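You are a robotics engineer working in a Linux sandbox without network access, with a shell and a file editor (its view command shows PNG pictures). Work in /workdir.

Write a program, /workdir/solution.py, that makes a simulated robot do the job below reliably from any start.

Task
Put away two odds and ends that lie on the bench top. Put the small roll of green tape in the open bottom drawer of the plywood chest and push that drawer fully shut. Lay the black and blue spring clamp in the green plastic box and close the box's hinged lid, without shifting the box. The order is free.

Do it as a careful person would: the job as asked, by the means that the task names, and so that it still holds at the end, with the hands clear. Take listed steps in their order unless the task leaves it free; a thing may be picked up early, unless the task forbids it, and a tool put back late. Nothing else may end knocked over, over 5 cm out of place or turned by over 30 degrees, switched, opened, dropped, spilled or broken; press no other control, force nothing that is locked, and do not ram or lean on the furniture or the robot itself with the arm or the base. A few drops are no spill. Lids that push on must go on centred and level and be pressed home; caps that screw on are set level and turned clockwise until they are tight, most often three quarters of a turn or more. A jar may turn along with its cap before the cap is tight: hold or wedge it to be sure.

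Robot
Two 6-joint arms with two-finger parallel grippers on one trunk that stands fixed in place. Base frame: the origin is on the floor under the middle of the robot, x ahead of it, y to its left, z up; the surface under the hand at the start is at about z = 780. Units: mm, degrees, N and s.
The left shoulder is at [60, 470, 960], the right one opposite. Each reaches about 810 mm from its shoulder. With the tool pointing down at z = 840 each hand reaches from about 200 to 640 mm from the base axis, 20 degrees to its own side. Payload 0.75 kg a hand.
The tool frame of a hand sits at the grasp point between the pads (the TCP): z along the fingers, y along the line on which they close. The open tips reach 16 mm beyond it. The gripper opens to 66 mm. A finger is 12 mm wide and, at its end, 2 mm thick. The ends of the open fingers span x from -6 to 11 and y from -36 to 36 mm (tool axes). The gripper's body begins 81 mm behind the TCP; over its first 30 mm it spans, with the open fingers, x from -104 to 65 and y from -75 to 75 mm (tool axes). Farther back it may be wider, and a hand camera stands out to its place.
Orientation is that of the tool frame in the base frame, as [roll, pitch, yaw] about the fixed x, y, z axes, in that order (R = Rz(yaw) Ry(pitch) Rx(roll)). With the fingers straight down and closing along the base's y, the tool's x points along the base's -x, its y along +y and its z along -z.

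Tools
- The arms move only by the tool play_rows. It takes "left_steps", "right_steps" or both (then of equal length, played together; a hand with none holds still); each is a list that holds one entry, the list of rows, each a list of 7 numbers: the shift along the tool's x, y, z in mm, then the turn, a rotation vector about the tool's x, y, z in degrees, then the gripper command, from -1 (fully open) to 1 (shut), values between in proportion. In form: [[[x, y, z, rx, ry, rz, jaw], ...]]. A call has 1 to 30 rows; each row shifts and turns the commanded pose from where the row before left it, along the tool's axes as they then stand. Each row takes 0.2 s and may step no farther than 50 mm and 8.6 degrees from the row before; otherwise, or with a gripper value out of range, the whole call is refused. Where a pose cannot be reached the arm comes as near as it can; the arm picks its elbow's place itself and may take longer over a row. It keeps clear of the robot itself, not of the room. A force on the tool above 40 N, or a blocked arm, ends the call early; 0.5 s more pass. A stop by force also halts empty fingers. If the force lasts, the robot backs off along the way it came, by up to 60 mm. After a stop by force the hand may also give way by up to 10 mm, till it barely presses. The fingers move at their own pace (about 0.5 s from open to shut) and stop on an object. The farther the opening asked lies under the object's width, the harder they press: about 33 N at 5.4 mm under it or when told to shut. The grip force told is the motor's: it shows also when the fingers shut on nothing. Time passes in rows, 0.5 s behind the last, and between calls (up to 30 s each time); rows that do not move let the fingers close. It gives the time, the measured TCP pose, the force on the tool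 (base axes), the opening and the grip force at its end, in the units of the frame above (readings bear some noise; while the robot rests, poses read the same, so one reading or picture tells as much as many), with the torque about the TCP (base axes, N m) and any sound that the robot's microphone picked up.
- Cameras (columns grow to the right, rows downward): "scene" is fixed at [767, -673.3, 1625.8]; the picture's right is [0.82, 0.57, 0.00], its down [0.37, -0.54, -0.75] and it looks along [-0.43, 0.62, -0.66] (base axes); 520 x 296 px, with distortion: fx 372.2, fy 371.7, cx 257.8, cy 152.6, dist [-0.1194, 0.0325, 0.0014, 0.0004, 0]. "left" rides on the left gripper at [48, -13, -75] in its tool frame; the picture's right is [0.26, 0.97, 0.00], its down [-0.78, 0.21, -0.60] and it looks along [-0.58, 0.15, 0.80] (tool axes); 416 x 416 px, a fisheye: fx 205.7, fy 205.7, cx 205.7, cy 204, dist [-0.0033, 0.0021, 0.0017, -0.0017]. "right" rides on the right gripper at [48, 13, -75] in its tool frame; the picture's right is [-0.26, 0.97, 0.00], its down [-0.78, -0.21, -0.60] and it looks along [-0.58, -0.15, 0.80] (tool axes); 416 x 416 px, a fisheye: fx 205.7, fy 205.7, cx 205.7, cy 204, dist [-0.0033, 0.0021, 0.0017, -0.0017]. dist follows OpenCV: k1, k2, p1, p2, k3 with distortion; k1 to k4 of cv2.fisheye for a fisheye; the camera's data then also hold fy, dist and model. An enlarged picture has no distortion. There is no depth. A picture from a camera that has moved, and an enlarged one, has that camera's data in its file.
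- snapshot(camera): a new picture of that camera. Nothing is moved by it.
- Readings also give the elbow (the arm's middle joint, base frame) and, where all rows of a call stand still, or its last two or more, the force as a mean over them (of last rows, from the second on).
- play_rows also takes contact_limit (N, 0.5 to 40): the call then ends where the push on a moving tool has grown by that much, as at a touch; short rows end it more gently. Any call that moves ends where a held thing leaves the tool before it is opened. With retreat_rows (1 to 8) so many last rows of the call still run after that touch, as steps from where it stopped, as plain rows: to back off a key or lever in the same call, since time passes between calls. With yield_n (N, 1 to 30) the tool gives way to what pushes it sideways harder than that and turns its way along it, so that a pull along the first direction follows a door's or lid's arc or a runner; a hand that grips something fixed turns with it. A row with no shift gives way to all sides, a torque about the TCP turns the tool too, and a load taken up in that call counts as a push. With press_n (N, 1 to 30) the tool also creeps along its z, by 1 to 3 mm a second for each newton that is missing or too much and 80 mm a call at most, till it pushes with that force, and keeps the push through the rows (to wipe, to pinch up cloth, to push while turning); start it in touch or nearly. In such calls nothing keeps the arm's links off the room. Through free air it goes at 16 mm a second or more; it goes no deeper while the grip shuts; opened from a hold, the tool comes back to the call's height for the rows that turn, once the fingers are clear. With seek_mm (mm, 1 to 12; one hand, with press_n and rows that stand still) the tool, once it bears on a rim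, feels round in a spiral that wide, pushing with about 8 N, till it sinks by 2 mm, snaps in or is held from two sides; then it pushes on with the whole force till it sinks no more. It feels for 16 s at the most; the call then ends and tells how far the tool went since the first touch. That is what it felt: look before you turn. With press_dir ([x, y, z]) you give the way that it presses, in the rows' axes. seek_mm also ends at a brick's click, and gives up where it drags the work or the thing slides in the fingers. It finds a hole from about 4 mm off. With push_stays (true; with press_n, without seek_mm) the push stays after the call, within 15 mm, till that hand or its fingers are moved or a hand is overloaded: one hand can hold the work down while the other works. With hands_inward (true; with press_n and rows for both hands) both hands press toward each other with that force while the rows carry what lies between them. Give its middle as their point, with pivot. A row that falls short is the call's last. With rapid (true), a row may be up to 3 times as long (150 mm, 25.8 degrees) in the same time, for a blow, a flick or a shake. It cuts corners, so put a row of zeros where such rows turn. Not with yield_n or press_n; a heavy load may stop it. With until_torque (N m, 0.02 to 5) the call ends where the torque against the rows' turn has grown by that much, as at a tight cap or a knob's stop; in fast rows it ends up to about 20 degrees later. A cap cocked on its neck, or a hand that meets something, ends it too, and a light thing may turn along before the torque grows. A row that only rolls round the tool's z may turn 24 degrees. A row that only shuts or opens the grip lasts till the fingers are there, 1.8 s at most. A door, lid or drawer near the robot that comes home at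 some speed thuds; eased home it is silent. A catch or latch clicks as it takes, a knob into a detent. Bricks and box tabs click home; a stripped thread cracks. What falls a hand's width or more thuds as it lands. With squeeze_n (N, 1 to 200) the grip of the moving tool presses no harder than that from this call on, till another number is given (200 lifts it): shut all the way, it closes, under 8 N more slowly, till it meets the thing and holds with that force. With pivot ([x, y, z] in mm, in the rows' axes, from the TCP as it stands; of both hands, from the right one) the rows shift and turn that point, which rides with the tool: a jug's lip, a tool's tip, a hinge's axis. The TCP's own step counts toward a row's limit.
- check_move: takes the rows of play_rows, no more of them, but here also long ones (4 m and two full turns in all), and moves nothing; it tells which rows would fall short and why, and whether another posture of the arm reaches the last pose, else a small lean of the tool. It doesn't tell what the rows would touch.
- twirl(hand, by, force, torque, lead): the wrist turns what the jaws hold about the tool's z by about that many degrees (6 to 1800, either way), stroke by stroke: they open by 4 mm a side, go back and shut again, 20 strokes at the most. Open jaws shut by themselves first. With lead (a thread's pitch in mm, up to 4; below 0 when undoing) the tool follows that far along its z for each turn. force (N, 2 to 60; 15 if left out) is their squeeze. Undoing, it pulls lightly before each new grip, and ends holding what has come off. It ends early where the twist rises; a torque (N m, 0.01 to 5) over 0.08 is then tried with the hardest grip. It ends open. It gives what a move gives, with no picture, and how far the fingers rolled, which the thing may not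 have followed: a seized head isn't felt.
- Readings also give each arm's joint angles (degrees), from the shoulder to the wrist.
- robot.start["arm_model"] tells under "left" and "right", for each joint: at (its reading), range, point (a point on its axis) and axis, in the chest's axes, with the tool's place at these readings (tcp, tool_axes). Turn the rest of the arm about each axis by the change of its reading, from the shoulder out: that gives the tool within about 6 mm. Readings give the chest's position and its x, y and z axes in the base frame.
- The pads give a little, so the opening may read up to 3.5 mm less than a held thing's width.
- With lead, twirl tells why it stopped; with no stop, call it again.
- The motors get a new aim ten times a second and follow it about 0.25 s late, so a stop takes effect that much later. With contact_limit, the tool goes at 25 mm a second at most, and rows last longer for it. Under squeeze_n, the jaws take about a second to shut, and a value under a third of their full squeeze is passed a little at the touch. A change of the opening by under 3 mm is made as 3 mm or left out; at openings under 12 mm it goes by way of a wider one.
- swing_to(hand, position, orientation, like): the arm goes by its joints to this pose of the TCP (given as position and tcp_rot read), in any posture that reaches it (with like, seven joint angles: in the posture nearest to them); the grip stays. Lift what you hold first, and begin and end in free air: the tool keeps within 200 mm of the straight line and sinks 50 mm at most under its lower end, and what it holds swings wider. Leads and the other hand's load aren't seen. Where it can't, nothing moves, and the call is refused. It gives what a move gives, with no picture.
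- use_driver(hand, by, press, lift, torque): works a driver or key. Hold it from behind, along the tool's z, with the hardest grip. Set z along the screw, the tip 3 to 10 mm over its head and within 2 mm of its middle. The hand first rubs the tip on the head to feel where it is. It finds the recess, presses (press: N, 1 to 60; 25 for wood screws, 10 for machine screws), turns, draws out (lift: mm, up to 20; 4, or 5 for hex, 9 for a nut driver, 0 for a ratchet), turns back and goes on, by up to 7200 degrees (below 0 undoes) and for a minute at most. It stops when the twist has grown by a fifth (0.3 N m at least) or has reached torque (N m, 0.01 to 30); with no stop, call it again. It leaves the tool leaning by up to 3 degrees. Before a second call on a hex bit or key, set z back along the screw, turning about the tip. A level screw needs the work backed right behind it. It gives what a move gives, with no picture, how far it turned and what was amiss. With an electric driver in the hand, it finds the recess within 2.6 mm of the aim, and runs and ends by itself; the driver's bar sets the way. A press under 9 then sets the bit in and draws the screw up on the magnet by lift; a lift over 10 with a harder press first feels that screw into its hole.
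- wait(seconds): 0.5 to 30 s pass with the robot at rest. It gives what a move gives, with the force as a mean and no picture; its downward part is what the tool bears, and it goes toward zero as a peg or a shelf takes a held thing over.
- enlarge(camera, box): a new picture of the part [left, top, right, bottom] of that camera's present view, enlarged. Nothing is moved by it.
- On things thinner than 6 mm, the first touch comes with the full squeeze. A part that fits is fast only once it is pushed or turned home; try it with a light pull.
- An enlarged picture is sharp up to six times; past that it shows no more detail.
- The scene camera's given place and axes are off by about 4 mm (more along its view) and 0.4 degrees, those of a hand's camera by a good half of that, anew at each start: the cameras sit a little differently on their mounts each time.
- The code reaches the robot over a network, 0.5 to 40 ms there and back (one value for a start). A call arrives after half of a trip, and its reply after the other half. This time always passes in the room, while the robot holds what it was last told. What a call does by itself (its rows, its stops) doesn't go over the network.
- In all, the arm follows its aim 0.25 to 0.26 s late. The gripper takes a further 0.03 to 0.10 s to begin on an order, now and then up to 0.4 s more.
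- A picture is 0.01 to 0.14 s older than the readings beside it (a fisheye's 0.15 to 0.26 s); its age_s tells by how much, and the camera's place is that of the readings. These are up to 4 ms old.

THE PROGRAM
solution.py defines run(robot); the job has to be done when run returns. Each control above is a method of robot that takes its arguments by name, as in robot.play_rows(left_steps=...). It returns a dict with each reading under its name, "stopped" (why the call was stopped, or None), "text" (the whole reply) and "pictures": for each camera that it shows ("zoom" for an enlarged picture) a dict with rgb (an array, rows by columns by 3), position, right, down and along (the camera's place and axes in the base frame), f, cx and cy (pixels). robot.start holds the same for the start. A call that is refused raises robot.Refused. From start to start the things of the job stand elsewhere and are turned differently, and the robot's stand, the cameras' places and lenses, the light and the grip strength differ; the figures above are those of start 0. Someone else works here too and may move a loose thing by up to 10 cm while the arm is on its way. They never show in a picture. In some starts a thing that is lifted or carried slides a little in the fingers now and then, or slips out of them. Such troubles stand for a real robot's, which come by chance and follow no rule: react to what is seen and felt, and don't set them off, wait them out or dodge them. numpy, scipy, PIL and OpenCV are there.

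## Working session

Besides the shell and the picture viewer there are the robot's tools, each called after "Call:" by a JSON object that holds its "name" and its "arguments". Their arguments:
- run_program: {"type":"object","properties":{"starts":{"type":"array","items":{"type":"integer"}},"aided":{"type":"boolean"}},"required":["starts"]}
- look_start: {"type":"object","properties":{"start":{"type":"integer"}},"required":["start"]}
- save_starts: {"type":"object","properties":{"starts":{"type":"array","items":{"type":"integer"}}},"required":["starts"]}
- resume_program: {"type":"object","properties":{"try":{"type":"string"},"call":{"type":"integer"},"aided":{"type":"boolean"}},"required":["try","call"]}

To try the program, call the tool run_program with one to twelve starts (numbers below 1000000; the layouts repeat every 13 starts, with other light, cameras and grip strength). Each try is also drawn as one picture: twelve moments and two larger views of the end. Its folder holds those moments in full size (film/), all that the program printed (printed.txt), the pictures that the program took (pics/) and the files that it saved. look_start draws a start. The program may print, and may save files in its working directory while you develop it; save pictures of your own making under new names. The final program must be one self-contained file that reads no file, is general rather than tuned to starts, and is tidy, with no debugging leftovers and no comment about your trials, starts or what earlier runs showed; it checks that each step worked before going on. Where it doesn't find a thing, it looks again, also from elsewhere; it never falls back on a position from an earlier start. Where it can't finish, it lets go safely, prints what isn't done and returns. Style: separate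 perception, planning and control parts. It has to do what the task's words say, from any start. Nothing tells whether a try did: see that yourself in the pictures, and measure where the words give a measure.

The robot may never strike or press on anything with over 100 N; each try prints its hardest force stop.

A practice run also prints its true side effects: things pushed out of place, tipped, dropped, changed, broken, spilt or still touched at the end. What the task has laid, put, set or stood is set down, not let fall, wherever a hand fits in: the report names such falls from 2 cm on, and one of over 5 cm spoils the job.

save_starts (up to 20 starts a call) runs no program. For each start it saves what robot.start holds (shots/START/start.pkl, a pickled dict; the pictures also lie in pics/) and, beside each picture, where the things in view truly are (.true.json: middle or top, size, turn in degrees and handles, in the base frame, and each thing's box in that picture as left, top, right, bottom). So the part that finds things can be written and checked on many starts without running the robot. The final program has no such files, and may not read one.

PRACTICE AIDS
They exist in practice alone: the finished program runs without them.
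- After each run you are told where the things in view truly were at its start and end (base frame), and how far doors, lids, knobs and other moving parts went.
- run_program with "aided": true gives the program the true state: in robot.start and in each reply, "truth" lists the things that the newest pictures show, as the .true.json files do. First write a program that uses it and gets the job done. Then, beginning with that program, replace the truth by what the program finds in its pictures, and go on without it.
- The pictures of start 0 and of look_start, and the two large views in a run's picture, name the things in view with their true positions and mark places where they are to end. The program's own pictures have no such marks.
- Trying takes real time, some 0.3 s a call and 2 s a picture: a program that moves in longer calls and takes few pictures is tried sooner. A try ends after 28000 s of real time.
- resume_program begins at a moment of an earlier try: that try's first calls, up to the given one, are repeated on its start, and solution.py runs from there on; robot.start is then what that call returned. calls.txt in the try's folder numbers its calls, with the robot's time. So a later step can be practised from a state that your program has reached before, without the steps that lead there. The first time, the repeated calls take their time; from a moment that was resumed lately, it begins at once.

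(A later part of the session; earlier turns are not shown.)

```bash
cd /workdir; ls src dev runs; wc -l src/*.py
```

```text
dev:
cal.pkl
cal.py
cal2.py
cal3.py
cam.py
e1.py
env.py
g1.py
lag.py
lag2.py
list.py
m_left0.png
m_left1.png
m_right0.png
m_right1.png
m_scene0.png
m_scene1.png
mont.py
p2.py
p3.py
p4.py
p5.py
p6.py
plib.py
t.png
t1.py
t2.png
tile.py
v1.py
v2.py
v3.py

runs:
002_start4
003_start4
004_start1
004_start11
004_start9
005_start4
006_start4
007_start5
007_start7

src:
a_base.py
b_models.py
c_camera.py
e_kin.py
f_world.py
  135 src/a_base.py
   76 src/b_models.py
  178 src/c_camera.py
   78 src/e_kin.py
  288 src/f_world.py
  755 total
```

```bash
cd /workdir; cat src/a_base.py src/b_models.py src/c_camera.py
```

```text
"""Put the tape in the drawer and the clamp in the box, then shut both.

Parts: geometry, models of the things, perception, planning, control, the job.
Units are mm, degrees and N; poses are 4x4 matrices in the base frame.
"""
import copy
import itertools

import cv2
import numpy as np
from scipy.spatial import ConvexHull
from scipy.spatial.transform import Rotation

# --------------------------------------------------------------------------
# Geometry
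# --------------------------------------------------------------------------

UP = np.array([0.0, 0.0, 1.0])


def unit(v):
    v = np.asarray(v, float)
    return v / (np.linalg.norm(v, axis=-1, keepdims=True) + 1e-12)


def turn(vector):
    """Rotation matrix of a rotation vector in degrees."""
    return cv2.Rodrigues(np.radians(np.asarray(vector, float)))[0]


def turn_vector(rotation):
    return Rotation.from_matrix(rotation).as_rotvec(degrees=True)


def heading(yaw):
    return np.array([np.cos(np.radians(yaw)), np.sin(np.radians(yaw)), 0.0])


def yaw_of(v):
    return float(np.degrees(np.arctan2(v[1], v[0])))


def wrap(angle):
    return (angle + 180.0) % 360.0 - 180.0


def pose(position=(0, 0, 0), rotation=None):
    frame = np.eye(4)
    frame[:3, 3] = position
    if rotation is not None:
        frame[:3, :3] = rotation
    return frame


def level_pose(x, y, z, yaw):
    return pose((x, y, z), turn((0, 0, yaw)))


def inverse(frame):
    return pose(-frame[:3, :3].T @ frame[:3, 3], frame[:3, :3].T)


def apply(frame, points):
    return np.asarray(points, float) @ frame[:3, :3].T + frame[:3, 3]


def shifted(frame, offset):
    return pose(frame[:3, 3] + offset, frame[:3, :3])


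def turn_about(point, vector):
    """The motion that turns space about a point."""
    rotation = turn(vector)
    return pose(point - rotation @ point, rotation)


class Solid:
    """A convex body of one colour, given by its corner points."""

    def __init__(self, corners, colour):
        self.corners = np.asarray(corners, float)
        self.colour = colour
        hull = ConvexHull(self.corners)
        self.planes = np.unique(hull.equations.round(5), axis=0)
        ends, sides = [], []
        for i, (facet, neighbours) in enumerate(zip(hull.simplices, hull.neighbors)):
            for k, j in enumerate(neighbours):
                normals = hull.equations[[i, j], :3]
                if i < j and normals[0] @ normals[1] < 0.9999:
                    ends.append(self.corners[np.delete(facet, k)])
                    sides.append(normals)
        self.ends, self.sides = np.array(ends), np.array(sides)

    def outline(self, eye, spacing):
        """Points on the silhouette as seen from eye, with tangents and outward directions."""
        facing = np.einsum("nkj,nj->nk", self.sides, eye - self.ends[:, 0]) > 0
        chosen = facing[:, 0] != facing[:, 1]
        ends, sides = self.ends[chosen], self.sides[chosen]
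        spans = ends[:, 1] - ends[:, 0]
        counts = np.maximum(1, np.linalg.norm(spans, axis=1) / spacing).astype(int)
        edge = np.repeat(np.arange(len(ends)), counts)
        share = (np.arange(len(edge)) - (np.cumsum(counts) - counts)[edge] + 0.5) / counts[edge]
        points = ends[edge, 0] + share[:, None] * spans[edge]
        tangents = unit(spans[edge])
        outward = unit(np.cross(tangents, points - eye))
        outward *= np.sign(np.sum(outward * sides[edge].sum(1), 1))[:, None]
        return points, tangents, outward

    def hit(self, eye, rays):
        """How far each ray runs till it enters the body (inf where it misses)."""
        rate = rays @ self.planes[:, :3].T
        rate[np.abs(rate) < 1e-9] = 1e-9
        reach = -(self.planes[:, :3] @ eye + self.planes[:, 3]) / rate
        enter = np.where(rate < 0, reach, -np.inf).max(1)
        leave = np.where(rate > 0, reach, np.inf).min(1)
        return np.where((enter < leave) & (enter > 0), enter, np.inf)


def block(xs, ys, zs, colour):
    return Solid(list(itertools.product(xs, ys, zs)), colour)


def ring(half_x, half_y, radius, z, steps=4):
    """Corner points of a rounded rectangle."""
    points = []
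    for k, (sx, sy) in enumerate([(1, 1), (-1, 1), (-1, -1), (1, -1)]):
        for angle in 90 * k + np.linspace(0, 90, steps + 1):
            points.append(radius * heading(angle) + [sx * (half_x - radius), sy * (half_y - radius), z])
    return np.unique(np.round(points, 6), axis=0)


def disc(radius, low, high, colour):
    return Solid(np.vstack([ring(radius, radius, radius, z, 8) for z in (low, high)]), colour)


# --------------------------------------------------------------------------
# Models of the things and of the robot
# --------------------------------------------------------------------------

BENCH_Z = 780.0

# Tape and clamp: origin on their underside; the clamp's under its pivot, x toward its jaws.
TAPE_RADIUS, TAPE_HEIGHT = 31.0, 19.0
CLAMP_MIDDLE = np.array([-8.0, 0.0, 0.0])
CLAMP_HANDLE, CLAMP_JAW = np.array([-61.5, 38.5, 16.0]), np.array([57.0, 0.0, 16.0])

# Box: origin under its middle, y toward the hinge. The lid's frame sits on the hinge.
BOX_FLOOR, HINGE, LID_LENGTH, LID_DEPTH = 4.0, (0.0, 71.0, 44.0), 141.0, 27.0

# Chest: origin on the bench under the middle of its face, x into it.
# The drawer's frame lies farther out by the opening.
DRAWER_FLOOR, DRAWER_INNER_FRONT, DRAWER_INNER_HALF, DRAWER_TOP = 26.0, 26.0, 117.0, 203.0


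def bar(start, end, half_width, low, high, colour):
    """A level bar with rounded ends between two points."""
    start, end = np.append(start, 0.0), np.append(end, 0.0)
    half = np.linalg.norm(end - start) / 2
    corners = np.vstack([ring(half - inset, half_width - inset, 0.7 * (half_width - inset), z, 2)
                         for z, inset in ((low, 2), (low + 3, 0), (high - 3, 0), (high, 2))])
    return Solid(apply(level_pose(*(start + end) / 2, yaw_of(end - start)), corners), colour)


TAPE = [disc(TAPE_RADIUS, 0, TAPE_HEIGHT, "green"), disc(20.5, TAPE_HEIGHT - 0.1, TAPE_HEIGHT + 0.1, "cream")]
CLAMP = [bar((47, 0), (67, 0), 7.5, 1, 22, "blue")]
CLAMP += [bar((-83, side * 40.5), (-40, side * 36.5), 5.5, 0, 23, "blue") for side in (1, -1)]
CLAMP += [bar((a, side * b), (c, side * d), 5.5, 3, 20, "dark") for side in (1, -1)
          for a, b, c, d in ((-72, 35, -15, 23), (-20, 24, 42, 19), (38, 20, 60, 10))]
BOX = Solid(np.vstack([ring(100, 64, 19, 0), ring(102.5, 66.5, 21, 4), ring(104.5, 68.5, 22, 42)]), "green")
LID = Solid(np.vstack([ring(104.5, 68.5, 22, 0), ring(104.5, 68.5, 22, 17), ring(96, 60, 15, LID_DEPTH)])
            + [0, -72, 0], "green")
DRAWER = [block((0, 13), (-130.5, 130.5), (15, DRAWER_TOP), "panel"), block((13, 300), (-130.5, 130.5), (15.5, 190), "wood")]
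CARCASS = [block((0.5, 13), (-130.5, 130.5), (212, 501), "panel"), block((1.5, 340), (-149, 149), (0, 521.5), "wood")]


def lid_frame(box, angle):
    return box @ pose(HINGE, turn((-angle, 0, 0)))


def drawer_frame(chest, opening):
    return chest @ pose((-opening, 0, 0))


def placed_parts(name, frame, joint):
    """The solids of a thing with their frames; joint is the lid's angle or the drawer's opening."""
    if name == "box":
        return [(BOX, frame), (LID, lid_frame(frame, joint))]
    if name == "chest":
        return [(s, drawer_frame(frame, joint)) for s in DRAWER] + [(s, frame) for s in CARCASS]
    return [(solid, frame) for solid in (TAPE if name == "tape" else CLAMP)]


# Boxes round the forearm, the wrist housing, the wrist link and the hand, in their frames.
LINK_BOXES = [
    [((-300, -100), (-21, 21), (-21, 21))],
    [((-100, -55), (-45, 45), (-23, 23)), ((-55, 14), (-30, 30), (-22, 22))],
    [((-14, 82), (-35, 35), (-22, 22))],
    [((-24, 30), (-76, 76), (-100, -73)), ((-45, 24), (-23, 23), (-135, -100)),
     ((-115, -66), (-23, 23), (-138, -98)), ((-66, -45), (-15, 15), (-135, -108)), ((30, 63), (-24, 24), (-90, -66))],
]
# Cross-sections of a finger: z, extent along x, extent outward from the pad.
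FINGER_SECTIONS = [(16, (-6, 9), (0, 2.5)), (-15, (-15, 18), (1.5, 15)), (-45, (-26, 28), (3, 25)), (-73, (-24, 24), (4, 26))]
TIP = np.array([1.0, 0.0, 16.0])
FULL_OPENING = 66.0
LINK_SOLIDS = [[block(*bounds, "dark") for bounds in boxes] for boxes in LINK_BOXES]


def finger_corners(opening, side):
    return np.array([[(x, side * (opening / 2 + y), z) for x in xs for y in ys] for z, xs, ys in FINGER_SECTIONS], float)


# --------------------------------------------------------------------------
# Perception: pictures
# --------------------------------------------------------------------------

# How strongly each colour shows in each colour channel; None is the background.
LEVELS = {
    "green": {"green": 1.0},
    "blue": {"blue": 1.0},
    "wood": {"wood": 1.0, "panel": -0.3},
}
MIXES = {"green": (-0.5, 1.0, -0.5), "blue": (-0.5, -0.5, 1.0), "wood": (1.0, 0.0, -1.0)}
FULL_CONTRAST = {"green": 25.0, "blue": 25.0, "wood": 45.0}


class View:
    """One picture with its camera; postures holds each arm's joint readings and opening."""

    def __init__(self, camera, picture, postures):
        self.camera, self.postures = camera, postures
        self.eye = np.array(picture["position"], float)
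        self.axes = np.array([picture["right"], picture["down"], picture["along"]], float)
        self.focal = np.array([picture["f"], picture.get("fy", picture["f"])])
        self.centre = np.array([picture["cx"], picture["cy"]])
        self.model = picture.get("model")
        self.dist = np.array(picture.get("dist", np.zeros(5)), float)
        self.rgb = np.asarray(picture["rgb"], np.float32)
        self.size = np.array(self.rgb.shape[1::-1])
        self.channels = {}

    def project(self, points):
        local = (np.asarray(points, float) - self.eye) @ self.axes.T
        flat, depth = local[..., :2], local[..., 2:]
        if self.model == "fisheye":
            radius = np.linalg.norm(flat, axis=-1, keepdims=True) + 1e-9
            angle = np.arctan2(radius, depth)
            flat = flat / radius * angle * self._fisheye_gain(np.minimum(angle, 1.3))
        else:
            flat = flat / np.maximum(depth, 1e-3)
            if self.model:
                flat = flat + self._distortion(np.clip(flat, -1.5, 1.5))
        return flat * self.focal + self.centre

    def rays(self, pixels):
        flat = (np.asarray(pixels, float) - self.centre) / self.focal
        if self.model == "fisheye":
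            angle = bent = np.linalg.norm(flat, axis=-1, keepdims=True) + 1e-9
            for _ in range(4):
                angle = bent / self._fisheye_gain(angle)
            return np.concatenate([flat / bent * np.sin(angle), np.cos(angle)], -1) @ self.axes
        straight = flat
        for _ in range(8 if self.model else 0):
            straight = flat - self._distortion(straight)
        return unit(np.concatenate([straight, np.ones_like(flat[..., :1])], -1)) @ self.axes

    def _fisheye_gain(self, angle):
        return np.polyval([*self.dist[3::-1], 1.0], angle ** 2)

    def _distortion(self, flat):
        k1, k2, p1, p2, k3 = self.dist
        x, y = flat[..., 0], flat[..., 1]
        r2 = x * x + y * y
        gain = r2 * (k1 + r2 * (k2 + r2 * k3))
        return np.stack([x * gain + 2 * p1 * x * y + p2 * (r2 + 2 * x * x),
                         y * gain + 2 * p2 * x * y + p1 * (r2 + 2 * y * y)], -1)

    def on_level(self, pixels, z):
        """Where the pixels' rays meet the level plane at height z."""
        rays = self.rays(pixels)
        return self.eye + rays * (z - self.eye[2]) / np.minimum(rays[..., 2:], -1e-3)

    def inside(self, pixels, margin=2.0):
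        ok = np.all((pixels >= margin) & (pixels <= self.size - 1 - margin), axis=-1)
        if self.model == "fisheye":
            ok &= np.linalg.norm((pixels - self.centre) / self.focal, axis=-1) < 1.04
        return ok

    def channel(self, name, blur=0.8):
        if (name, blur) not in self.channels:
            self.channels[name, blur] = cv2.GaussianBlur(self.rgb @ np.float32(MIXES[name]), (0, 0), blur)
        return self.channels[name, blur]

    def blobs(self, colour, least):
        """Middles and pixel counts of the patches in which green or blue clearly leads."""
        rgb = cv2.GaussianBlur(self.rgb, (0, 0), 0.7)
        index = 1 if colour == "green" else 2
        lead = (rgb[..., index] - np.delete(rgb, index, 2).max(2)) / (rgb.max(2) + 25.0)
        _, _, stats, middles = cv2.connectedComponentsWithStats((lead > least).astype(np.uint8))
        return middles[1:], stats[1:, cv2.CC_STAT_AREA]


def sample(image, pixels):
    """Interpolated values of an image at a two-dimensional array of pixels."""
    pixels = np.clip(pixels, -1e4, 1e4).astype(np.float32)
    return cv2.remap(image, pixels[..., 0], pixels[..., 1], cv2.INTER_LINEAR, borderMode=cv2.BORDER_REPLICATE)


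def first_hits(parts, eye, rays):
    """Distance to, and colour of, the first of the placed solids that each ray meets."""
    distance = np.full(len(rays), np.inf)
    colours = np.full(len(rays), None, object)
    for solid, frame in parts:
        reach = solid.hit(apply(inverse(frame), eye), rays @ frame[:3, :3])
        nearer = reach < distance
        distance[nearer], colours[nearer] = reach[nearer], solid.colour
    return distance, colours


class Edges:
    """The visible colour borders of a placed model in one view, and where they show."""

    def __init__(self, view, parts, others, channel, spacing):
        self.view, self.channel = view, channel
        levels = LEVELS[channel]
        found = []
        for index, (solid, frame) in enumerate(parts):
            if solid.colour != "dark":
                local, tangents, outward = solid.outline(apply(inverse(frame), view.eye), spacing)
                found.append((np.full(len(local), index), local, apply(frame, local), tangents @ frame[:3, :3].T,
                              outward @ frame[:3, :3].T, np.full(len(local), levels.get(solid.colour, 0.0))))
        part, local, points, tangents, outward, level = map(np.concatenate, zip(*found))
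        distance = np.linalg.norm(points - view.eye, axis=1)
        beside = points + outward * (1.5 * distance / view.focal[0])[:, None]
        behind, colours = first_hits(parts + others, view.eye, unit(beside - view.eye))
        before, _ = first_hits(parts + others, view.eye, unit(points - view.eye))
        step = level - np.array([levels.get(colour, 0.0) for colour in colours])
        pixels = view.project(points)
        normals = unit(view.project(points + tangents) - pixels)[:, ::-1] * [1, -1]
        normals *= (np.sign(np.sum(normals * (view.project(beside) - pixels), 1)) * np.sign(step))[:, None]
        keep = (step != 0) & (np.minimum(behind, before) > distance - 6) & view.inside(pixels)
        self.share_in_view = keep.sum() / max(1, (step != 0).sum())
        self.part, self.local, self.points = part[keep], local[keep], points[keep]
        self.pixels, self.normals, self.strong = pixels[keep], normals[keep], np.abs(step[keep]) > 0.5
        self.mm_per_pixel = distance[keep] / view.focal[0]
        self.noise = np.hypot(0.6, 0.7 / self.mm_per_pixel)
        self.found = np.zeros(len(self.part), bool)
        self.offsets = np.zeros(len(self.part))

    def __len__(self):
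        return len(self.part)

    def contrast(self, pixels, blur):
        """For each row of trial pixels, the summed evidence (up to 1 a point) of the borders."""
        image = self.view.channel(self.channel, blur)
        drop = sample(image, pixels - 1.5 * blur * self.normals) - sample(image, pixels + 1.5 * blur * self.normals)
        return np.sum(np.tanh(drop / FULL_CONTRAST[self.channel]) * self.view.inside(pixels), -1)

    def search(self, reach):
        """Look along each normal for the border, up to reach times the point's noise away."""
        reach = reach * self.noise
        shifts = np.arange(-int(reach.max()) - 3, int(reach.max()) + 4, dtype=float)
        line = self.pixels[:, None] + shifts[:, None] * self.normals[:, None]
        along = self.normals[:, None, ::-1] * [1, -1]
        profile = np.mean([sample(self.view.channel(self.channel), line + k * along) for k in (-1.2, 0, 1.2)], 0)
        drop, shifts = (profile[:, :-2] - profile[:, 2:]) / 2, shifts[1:-1]
        peaks = (drop >= np.roll(drop, 1, 1)) & (drop >= np.roll(drop, -1, 1))
        peaks &= (np.abs(shifts) <= reach[:, None]) & self.view.inside(line[:, 1:-1])
        merit = np.where(peaks, drop * (1 - 0.5 * (shifts / reach[:, None]) ** 2), -1.0)
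        best = np.clip(merit.argmax(1), 1, len(shifts) - 2)
        rows = np.arange(len(best))
        left, top, right = (drop[rows, best + k] for k in (-1, 0, 1))
        self.offsets = shifts[best] + np.clip((right - left) / (2 * (2 * top - left - right) + 1e-6), -0.5, 0.5)
        self.found = (merit[rows, best] > 0) & (top > 2.5)

    def shown_at(self, frames):
        """The pixels of the border points with the model's parts at these frames."""
        frames = np.asarray(frames)[self.part]
        return self.view.project(np.einsum("nij,nj->ni", frames[:, :3, :3], self.local) + frames[:, :3, 3])

    def misses(self, pixels):
        """How far, in units of noise, such pixels lie from the borders found."""
        return (np.sum((pixels - self.pixels) * self.normals, -1) - self.offsets) / self.noise

    def support(self):
        """The share of the clear borders that show where the model has them."""
        met = self.found & (np.abs(self.offsets) < 1.8 * self.noise)
        return (met & self.strong).sum() / max(1, self.strong.sum())
```

```bash
cd /workdir; cat src/e_kin.py src/f_world.py
```

```text
# --------------------------------------------------------------------------
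# Planning: the arms' kinematics
# --------------------------------------------------------------------------

LINK_TO_TOOL = np.array([[0.0, 0.0, 1.0], [0.0, 1.0, 0.0], [-1.0, 0.0, 0.0]])
ELBOW_OFFSET = np.degrees(np.arctan2(60.0, 300.0))


def about(axis, angles):
    """Rotation matrices about a coordinate axis, for an array of angles."""
    c, s = np.cos(np.radians(angles)), np.sin(np.radians(angles))
    i, j = (axis + 1) % 3, (axis + 2) % 3
    matrices = np.zeros(np.shape(angles) + (3, 3))
    matrices[..., axis, axis] = 1.0
    matrices[..., i, i] = matrices[..., j, j] = c
    matrices[..., j, i], matrices[..., i, j] = s, -s
    return matrices


def poses(positions, rotations):
    shape = np.broadcast_shapes(np.shape(positions)[:-1], np.shape(rotations)[:-2])
    frames = np.zeros(shape + (4, 4))
    frames[..., :3, :3], frames[..., :3, 3], frames[..., 3, 3] = rotations, positions, 1.0
    return frames


class Kinematics:
    """One arm. Joints: waist, shoulder, elbow, forearm roll, wrist bend, hand roll."""

    def __init__(self, start, name):
        model = start["arm_model"][name]
        points = np.array(model["point"], float)
        self.name = name
        self.side = 1.0 if name == "left" else -1.0
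        self.shoulder = points[1] + [0.0, 0.0, start["chest position"][2]]
        self.upper = np.linalg.norm(points[3] - points[1])
        self.fore = np.linalg.norm(points[5] - points[3])
        self.hand = np.linalg.norm(np.array(model["tcp"]) - points[5])

    def from_readings(self, angles):
        return np.delete(angles, 2) * np.array([-self.side, 1, 1, -self.side, 1, -self.side])

    def links(self, q):
        """Frames of the forearm, the wrist housing, the wrist link (all at the wrist) and the tool."""
        q = np.moveaxis(np.asarray(q, float), -1, 0)
        waist = about(2, q[0])
        forearm = waist @ about(1, q[1] + q[2] - 90.0)
        housing = forearm @ about(0, q[3])
        link = housing @ about(1, q[4])
        tool = link @ about(0, q[5]) @ LINK_TO_TOOL
        wrist = self.shoulder + self.upper * (waist @ about(1, q[1] + ELBOW_OFFSET))[..., 2] + self.fore * forearm[..., 0]
        return poses(wrist, forearm), poses(wrist, housing), poses(wrist, link), poses(wrist + self.hand * tool[..., 2], tool)

    def tool(self, q):
        return self.links(q)[3]

    def stretch(self, tools):
        """Distance from the shoulder to the wrist."""
        return np.linalg.norm(tools[..., :3, 3] - self.hand * tools[..., :3, 2] - self.shoulder, axis=-1)

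    def joints(self, tools, near=None):
        """Joint angles for tool poses; a pose out of reach gets the stretched arm."""
        x, y, z = np.moveaxis(tools[..., :3, 3] - self.hand * tools[..., :3, 2] - self.shoulder, -1, 0)
        reach = np.clip(np.sqrt(x * x + y * y + z * z), 50.0, self.upper + self.fore)
        rise = np.degrees(np.arctan2(z, np.hypot(x, y)))
        at_shoulder, at_wrist = (np.degrees(np.arccos(np.clip((a * a + reach ** 2 - b * b) / (2 * a * reach), -1, 1)))
                                 for a, b in ((self.upper, self.fore), (self.fore, self.upper)))
        waist = np.degrees(np.arctan2(y, x))
        shoulder = 90.0 - rise - at_shoulder - ELBOW_OFFSET
        elbow = at_shoulder + at_wrist + ELBOW_OFFSET
        forearm = about(2, waist) @ about(1, shoulder + elbow - 90.0)
        m = np.swapaxes(forearm, -1, -2) @ tools[..., :3, :3] @ LINK_TO_TOOL.T
        wrist = np.degrees([np.arctan2(m[..., 1, 0], -m[..., 2, 0]), np.arccos(np.clip(m[..., 0, 0], -1, 1)),
                            np.arctan2(m[..., 0, 1], m[..., 0, 2])])
        q = np.stack([waist, shoulder, elbow, *wrist], -1)
        return q if near is None else near + wrap(q - near)


# --------------------------------------------------------------------------
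# Perception: one estimate of the things' places and of the robot's own errors
# --------------------------------------------------------------------------

HANDS = ("left", "right")
THINGS = {"chest": ("wood", 10.0), "box": ("green", 7.0), "tape": ("green", 5.0), "clamp": ("blue", 3.0)}
# Spreads of a thing's values: shift along x, y, z, turn about x, y, z, and its joint.
SPREADS = {
    "chest": (15, 15, 0, 0, 0, 3, 10),
    "box": (15, 15, 0, 0, 0, 7, 7),
    "tape": (12, 12, 0, 0, 0, 0, 0),
    "clamp": (10, 10, 0, 0, 0, 6, 0),
}
ERROR_SPREADS = {
    "bench": (2.5,),
    "scene": (4, 4, 5, 0.4, 0.4, 0.4),
    "left": (1.4, 1.4, 1.8, 2.6, 2.6, 2.2, 1.5, 1.5, 1.5, 0.2, 0.2, 0.2),
    "right": (1.4, 1.4, 1.8, 2.6, 2.6, 2.2, 1.5, 1.5, 1.5, 0.2, 0.2, 0.2),
}
JOINT_DRIFT = (0.08, 0.12, 0.15, 0.15, 0.15, 0.1)
GOOD_SUPPORT = 0.5


class World:
    """A Kalman filter over the things' poses, the cameras' errors and the joints' offsets."""

    def __init__(self, kinematics):
        self.kinematics = kinematics
        blocks = {**ERROR_SPREADS, **{name: np.zeros(7) for name in THINGS}}
        ends = np.cumsum([len(spread) for spread in blocks.values()])
        self.index = {name: np.arange(end - len(spread), end) for (name, spread), end in zip(blocks.items(), ends)}
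        self.mean = np.zeros(ends[-1])
        self.cov = np.diag(np.concatenate(list(blocks.values())) ** 2)
        self.base = {}
        self.random = np.random.default_rng(0)

    def copy(self):
        twin = copy.copy(self)
        twin.mean, twin.cov, twin.base = self.mean.copy(), self.cov.copy(), dict(self.base)
        return twin

    def adopt(self, other):
        self.mean, self.cov, self.base = other.mean, other.cov, other.base

    def knows(self, name):
        return name in self.base

    def forget(self, name):
        self.base.pop(name, None)

    def put(self, name, frame, joint=0.0, spread=None):
        """Start the estimate of a thing afresh."""
        index = self.index[name]
        self.base[name] = shifted(frame, (BENCH_Z - self.bench) * UP)
        self.mean[index] = [0, 0, 0, 0, 0, 0, joint]
        self.cov[index, :] = self.cov[:, index] = 0.0
        self.cov[index, index] = np.square(SPREADS[name] if spread is None else spread)

    def set_joint(self, name, value, spread):
        i = self.index[name][6]
        self.cov[i, :] = self.cov[:, i] = 0.0
        self.mean[i], self.cov[i, i] = value, spread ** 2

    @property
    def bench(self):
        return BENCH_Z + self.mean[self.index["bench"][0]]

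    def offsets(self, hand):
        """What to add to an arm's joint readings to get its true joints."""
        return self.mean[self.index[hand][:6]]

    def frame(self, name, state=None):
        state = self.mean if state is None else state
        values = state[self.index[name]]
        return shifted(self.base[name] @ pose(values[:3], turn(values[3:6])), state[self.index["bench"][0]] * UP)

    def joint(self, name, state=None):
        return (self.mean if state is None else state)[self.index[name][6]]

    def as_seen(self, view, state=None):
        """The motion that takes true places to where the view's given camera shows them."""
        values = (self.mean if state is None else state)[self.index[view.camera]]
        if view.camera == "scene":
            return pose(values[:3]) @ turn_about(view.eye, values[3:])
        joints = view.postures[view.camera][0]
        read, true = self.kinematics[view.camera].tool([joints, joints + values[:6]])
        return read @ inverse(true @ pose(values[6:9], turn(values[9:])))

    def on_level(self, view, pixels, z):
        """The true places at height z that the pixels show."""
        back = inverse(self.as_seen(view))
        eye, rays = apply(back, view.eye), view.rays(pixels) @ back[:3, :3].T
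        return eye + rays * (z - eye[2]) / np.minimum(rays[..., 2:], -1e-3)

    def seen_parts(self, name, motion, state=None):
        return placed_parts(name, motion @ self.frame(name, state), self.joint(name, state))

    def robot_parts(self, view, motion):
        """The parts of the arms that may hide things in this view."""
        parts = []
        for hand, (joints, opening) in view.postures.items():
            frames = [motion @ frame for frame in self.kinematics[hand].links(joints + self.offsets(hand))]
            fingers = [Solid(finger_corners(opening, side).reshape(-1, 3), "dark") for side in (1, -1)]
            parts += [(solid, frames[3]) for solid in fingers]
            if hand == view.camera:
                parts.append((LINK_SOLIDS[3][0], frames[3]))
            else:
                parts += [(solid, frame) for solids, frame in zip(LINK_SOLIDS, frames) for solid in solids]
        return parts

    def edges(self, view, names, state=None):
        """The borders that the named things should show, for those that are in view."""
        motion = self.as_seen(view, state)
        parts = {name: self.seen_parts(name, motion, state) for name in self.base}
        robot = self.robot_parts(view, motion)
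        edges = {}
        for name in names:
            hiding = [n for n in parts if n != name and not self.contains(n, name)]
            edges[name] = Edges(view, parts[name], robot + [p for n in hiding for p in parts[n]], *THINGS[name])
        return {name: e for name, e in edges.items() if len(e) >= 12}

    def contains(self, holder, name):
        """Whether the tape or clamp lies within the drawer or the box."""
        if name not in ("tape", "clamp") or holder not in ("box", "chest"):
            return False
        x, y, _ = apply(inverse(self.frame(holder)), self.frame(name)[:3, 3])
        if holder == "box":
            return abs(x) < 100 and abs(y) < 65
        return x > DRAWER_INNER_FRONT - self.joint(holder) and abs(y) < DRAWER_INNER_HALF

    def observe(self, view, names=None):
        """Take in a picture. Gives each thing's support; things that don't show are left as they were."""
        names = [name for name in names or THINGS if self.knows(name)]
        if view.camera != "scene":
            joints = self.index[view.camera][:6]
            self.cov[joints, joints] += np.square(JOINT_DRIFT)
        for name in names:
            if name != "chest":
                flat = self.index[name][:2]
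                self.cov[flat, flat] += 0.7 ** 2
        supports = {}
        while names:
            mean, cov, support = self._fit(view, names)
            supports.update(support)
            if all(share >= GOOD_SUPPORT for share in support.values()):
                self.mean, self.cov = mean, cov
                break
            names = sorted(support, key=support.get)[1:]
        return supports

    def _linearise(self, view, edges, state, active):
        """The border points' pixels and their slopes with respect to the active values."""
        def pixels(values):
            motion = self.as_seen(view, values)
            return np.vstack([e.shown_at([frame for _, frame in self.seen_parts(name, motion, values)])
                              for name, e in edges.items()])
        now = pixels(state)
        steps = 0.01 * np.eye(len(state))[active]
        return now, np.stack([pixels(state + step) - now for step in steps], -1) / 0.01

    def _fit(self, view, names):
        active = np.concatenate([self.index[n] for n in ["bench", view.camera, *names]])
        active = active[np.diag(self.cov)[active] > 0]
        prior = self.cov[np.ix_(active, active)]
        stiffness = np.linalg.inv(prior)
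        state, step, normal = self.mean.copy(), np.zeros(len(active)), stiffness
        for reach in (None, 8, 5, 3, 3):
            edges = self.edges(view, names, state)
            if not edges:
                return self.mean, self.cov, {}
            pixels, slopes = self._linearise(view, edges, state, active)
            cuts = np.cumsum([len(e) for e in edges.values()])[:-1]
            if reach is None:
                step = self._rough_step(list(edges.values()), cuts, pixels, slopes, prior)
            else:
                for e in edges.values():
                    e.search(reach)
                misses = np.concatenate([e.misses(e.pixels) for e in edges.values()])
                rows = np.vstack([np.einsum("ni,nik->nk", e.normals, s) / e.noise[:, None]
                                  for e, s in zip(edges.values(), np.split(slopes, cuts))])
                trust = np.concatenate([e.found * min(0.5, 25 / len(e)) for e in edges.values()])
                last = step
                for _ in range(6):
                    now = misses + rows @ (step - last)
                    weights = trust / (1 + (now / (0.7 * reach)) ** 2) ** 2
                    normal = rows.T @ (rows * weights[:, None]) + stiffness
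                    step = step - np.linalg.solve(normal, rows.T @ (weights * now) + stiffness @ step)
            gain = self.cov[:, active] @ stiffness
            state = self.mean + gain @ step
        cov = self.cov - gain @ (prior - np.linalg.inv(normal)) @ gain.T
        return state, (cov + cov.T) / 2, {name: e.support() for name, e in edges.items()}

    def _rough_step(self, edges, cuts, pixels, slopes, prior):
        """The likely change of the values that best lays the borders on the picture, found by sampling."""
        root = np.linalg.cholesky(prior)
        slopes = slopes @ root
        doubt = np.percentile(np.linalg.norm(slopes, axis=(1, 2)), 80)
        best = np.zeros(len(prior))
        shape = np.eye(len(prior))
        while doubt > 2.5:
            draws = best + 1.2 * self.random.standard_normal((700, len(prior))) @ shape.T
            draws[0] = best
            trials = np.split(pixels + np.einsum("nik,dk->dni", slopes, draws), cuts, axis=1)
            blur = float(np.clip(round(doubt / 3), 1, 5))
            merit = sum(e.contrast(t, blur) / np.sqrt(len(e)) for e, t in zip(edges, trials))
            best = draws[merit.argmax()]
            doubt, shape = 0.6 * doubt, 0.6 * shape
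        return root @ best


# --------------------------------------------------------------------------
# Perception: finding things anew
# --------------------------------------------------------------------------

def in_work_area(points):
    return (points[..., 0] > 150) & (points[..., 0] < 900) & (np.abs(points[..., 1]) < 750)


def colour_patches(world, view, colour, least, z):
    """Places and areas (mm2, as they face the camera) of the colour's patches on the bench."""
    middles, counts = view.blobs(colour, least)
    places = world.on_level(view, middles, world.bench + z)
    areas = counts * (np.linalg.norm(places - view.eye, axis=-1) / view.focal[0]) ** 2
    near = in_work_area(places)
    return places[near], areas[near]


def slide_search(world, view, name, frame, joint, half_span, step):
    """The evidence for, and the frame of, the best level shift of a model."""
    motion = world.as_seen(view)
    edges = Edges(view, placed_parts(name, motion @ frame, joint), [], THINGS[name][0], 1.5 * THINGS[name][1])
    if len(edges) < 12:
        return -np.inf, frame
    xs, ys = (np.arange(-half, half + 1, step) for half in half_span)
    shifts = np.array([(x, y, 0.0) for x in xs for y in ys])
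    blur = float(np.clip(round(0.5 * step / np.median(edges.mm_per_pixel)), 1, 5))
    merit = edges.contrast(view.project(edges.points + (shifts @ motion[:3, :3].T)[:, None]), blur)
    return merit.max() / np.sqrt(len(edges)), shifted(frame, shifts[merit.argmax()])


def guess_chest(world, view):
    for y, yaw in itertools.product(range(-400, 401, 200), (-16, -8, 0, 8, 16)):
        yield *slide_search(world, view, "chest", level_pose(780, y, world.bench, yaw), 250, (144, 108), 12), 250


def guess_box(world, view):
    places, areas = colour_patches(world, view, "green", 0.1, 50)
    for place, yaw, lid in itertools.product(places[areas > 5000], range(0, 360, 15), (100, 0)):
        if lid or yaw < 180:
            frame = level_pose(*place[:2], world.bench, yaw) @ pose((0, -0.3 * lid, 0))
            yield *slide_search(world, view, "box", frame, lid, (90, 90), 10), lid


def guess_tape(world, view):
    places, areas = colour_patches(world, view, "green", 0.08, 12)
    for place in places[(areas > 300) & (areas < 6000)]:
        yield *slide_search(world, view, "tape", level_pose(*place[:2], world.bench, 0), 0, (28, 28), 4), 0


def guess_clamp(world, view):
    places, areas = colour_patches(world, view, "blue", 0.14, CLAMP_JAW[2])
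    pads = [CLAMP_JAW, CLAMP_HANDLE, CLAMP_HANDLE * [1, -1, 1]]
    for a, b in itertools.permutations(places[(areas > 60) & (areas < 2000)][:14], 2):
        for c, d in itertools.combinations(pads, 2):
            if abs(np.linalg.norm(a - b) / np.linalg.norm(c - d) - 1) < 0.22:
                frame = level_pose(*(a + b)[:2] / 2, world.bench, yaw_of(a - b) - yaw_of(c - d))
                yield *slide_search(world, view, "clamp", frame @ pose(-(c + d) / 2 * [1, 1, 0]), 0, (12, 12), 4), 0


GUESSERS = {"chest": guess_chest, "box": guess_box, "tape": guess_tape, "clamp": guess_clamp}


def find(world, view, name):
    """Search a picture for a thing and enter it in the world; tells whether it was found."""
    best, least = None, 0.6
    for _, frame, joint in sorted(GUESSERS[name](world, view), key=lambda guess: -guess[0])[:4]:
        trial = world.copy()
        trial.put(name, frame, joint)
        support = trial.observe(view, [name]).get(name, 0.0)
        if support > least:
            edges = trial.edges(view, [name]).get(name)
            if edges and edges.share_in_view > (0.2 if name == "chest" else 0.45):
                best, least = trial, support + 0.02
    if best:
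        world.adopt(best)
    return best is not None
```

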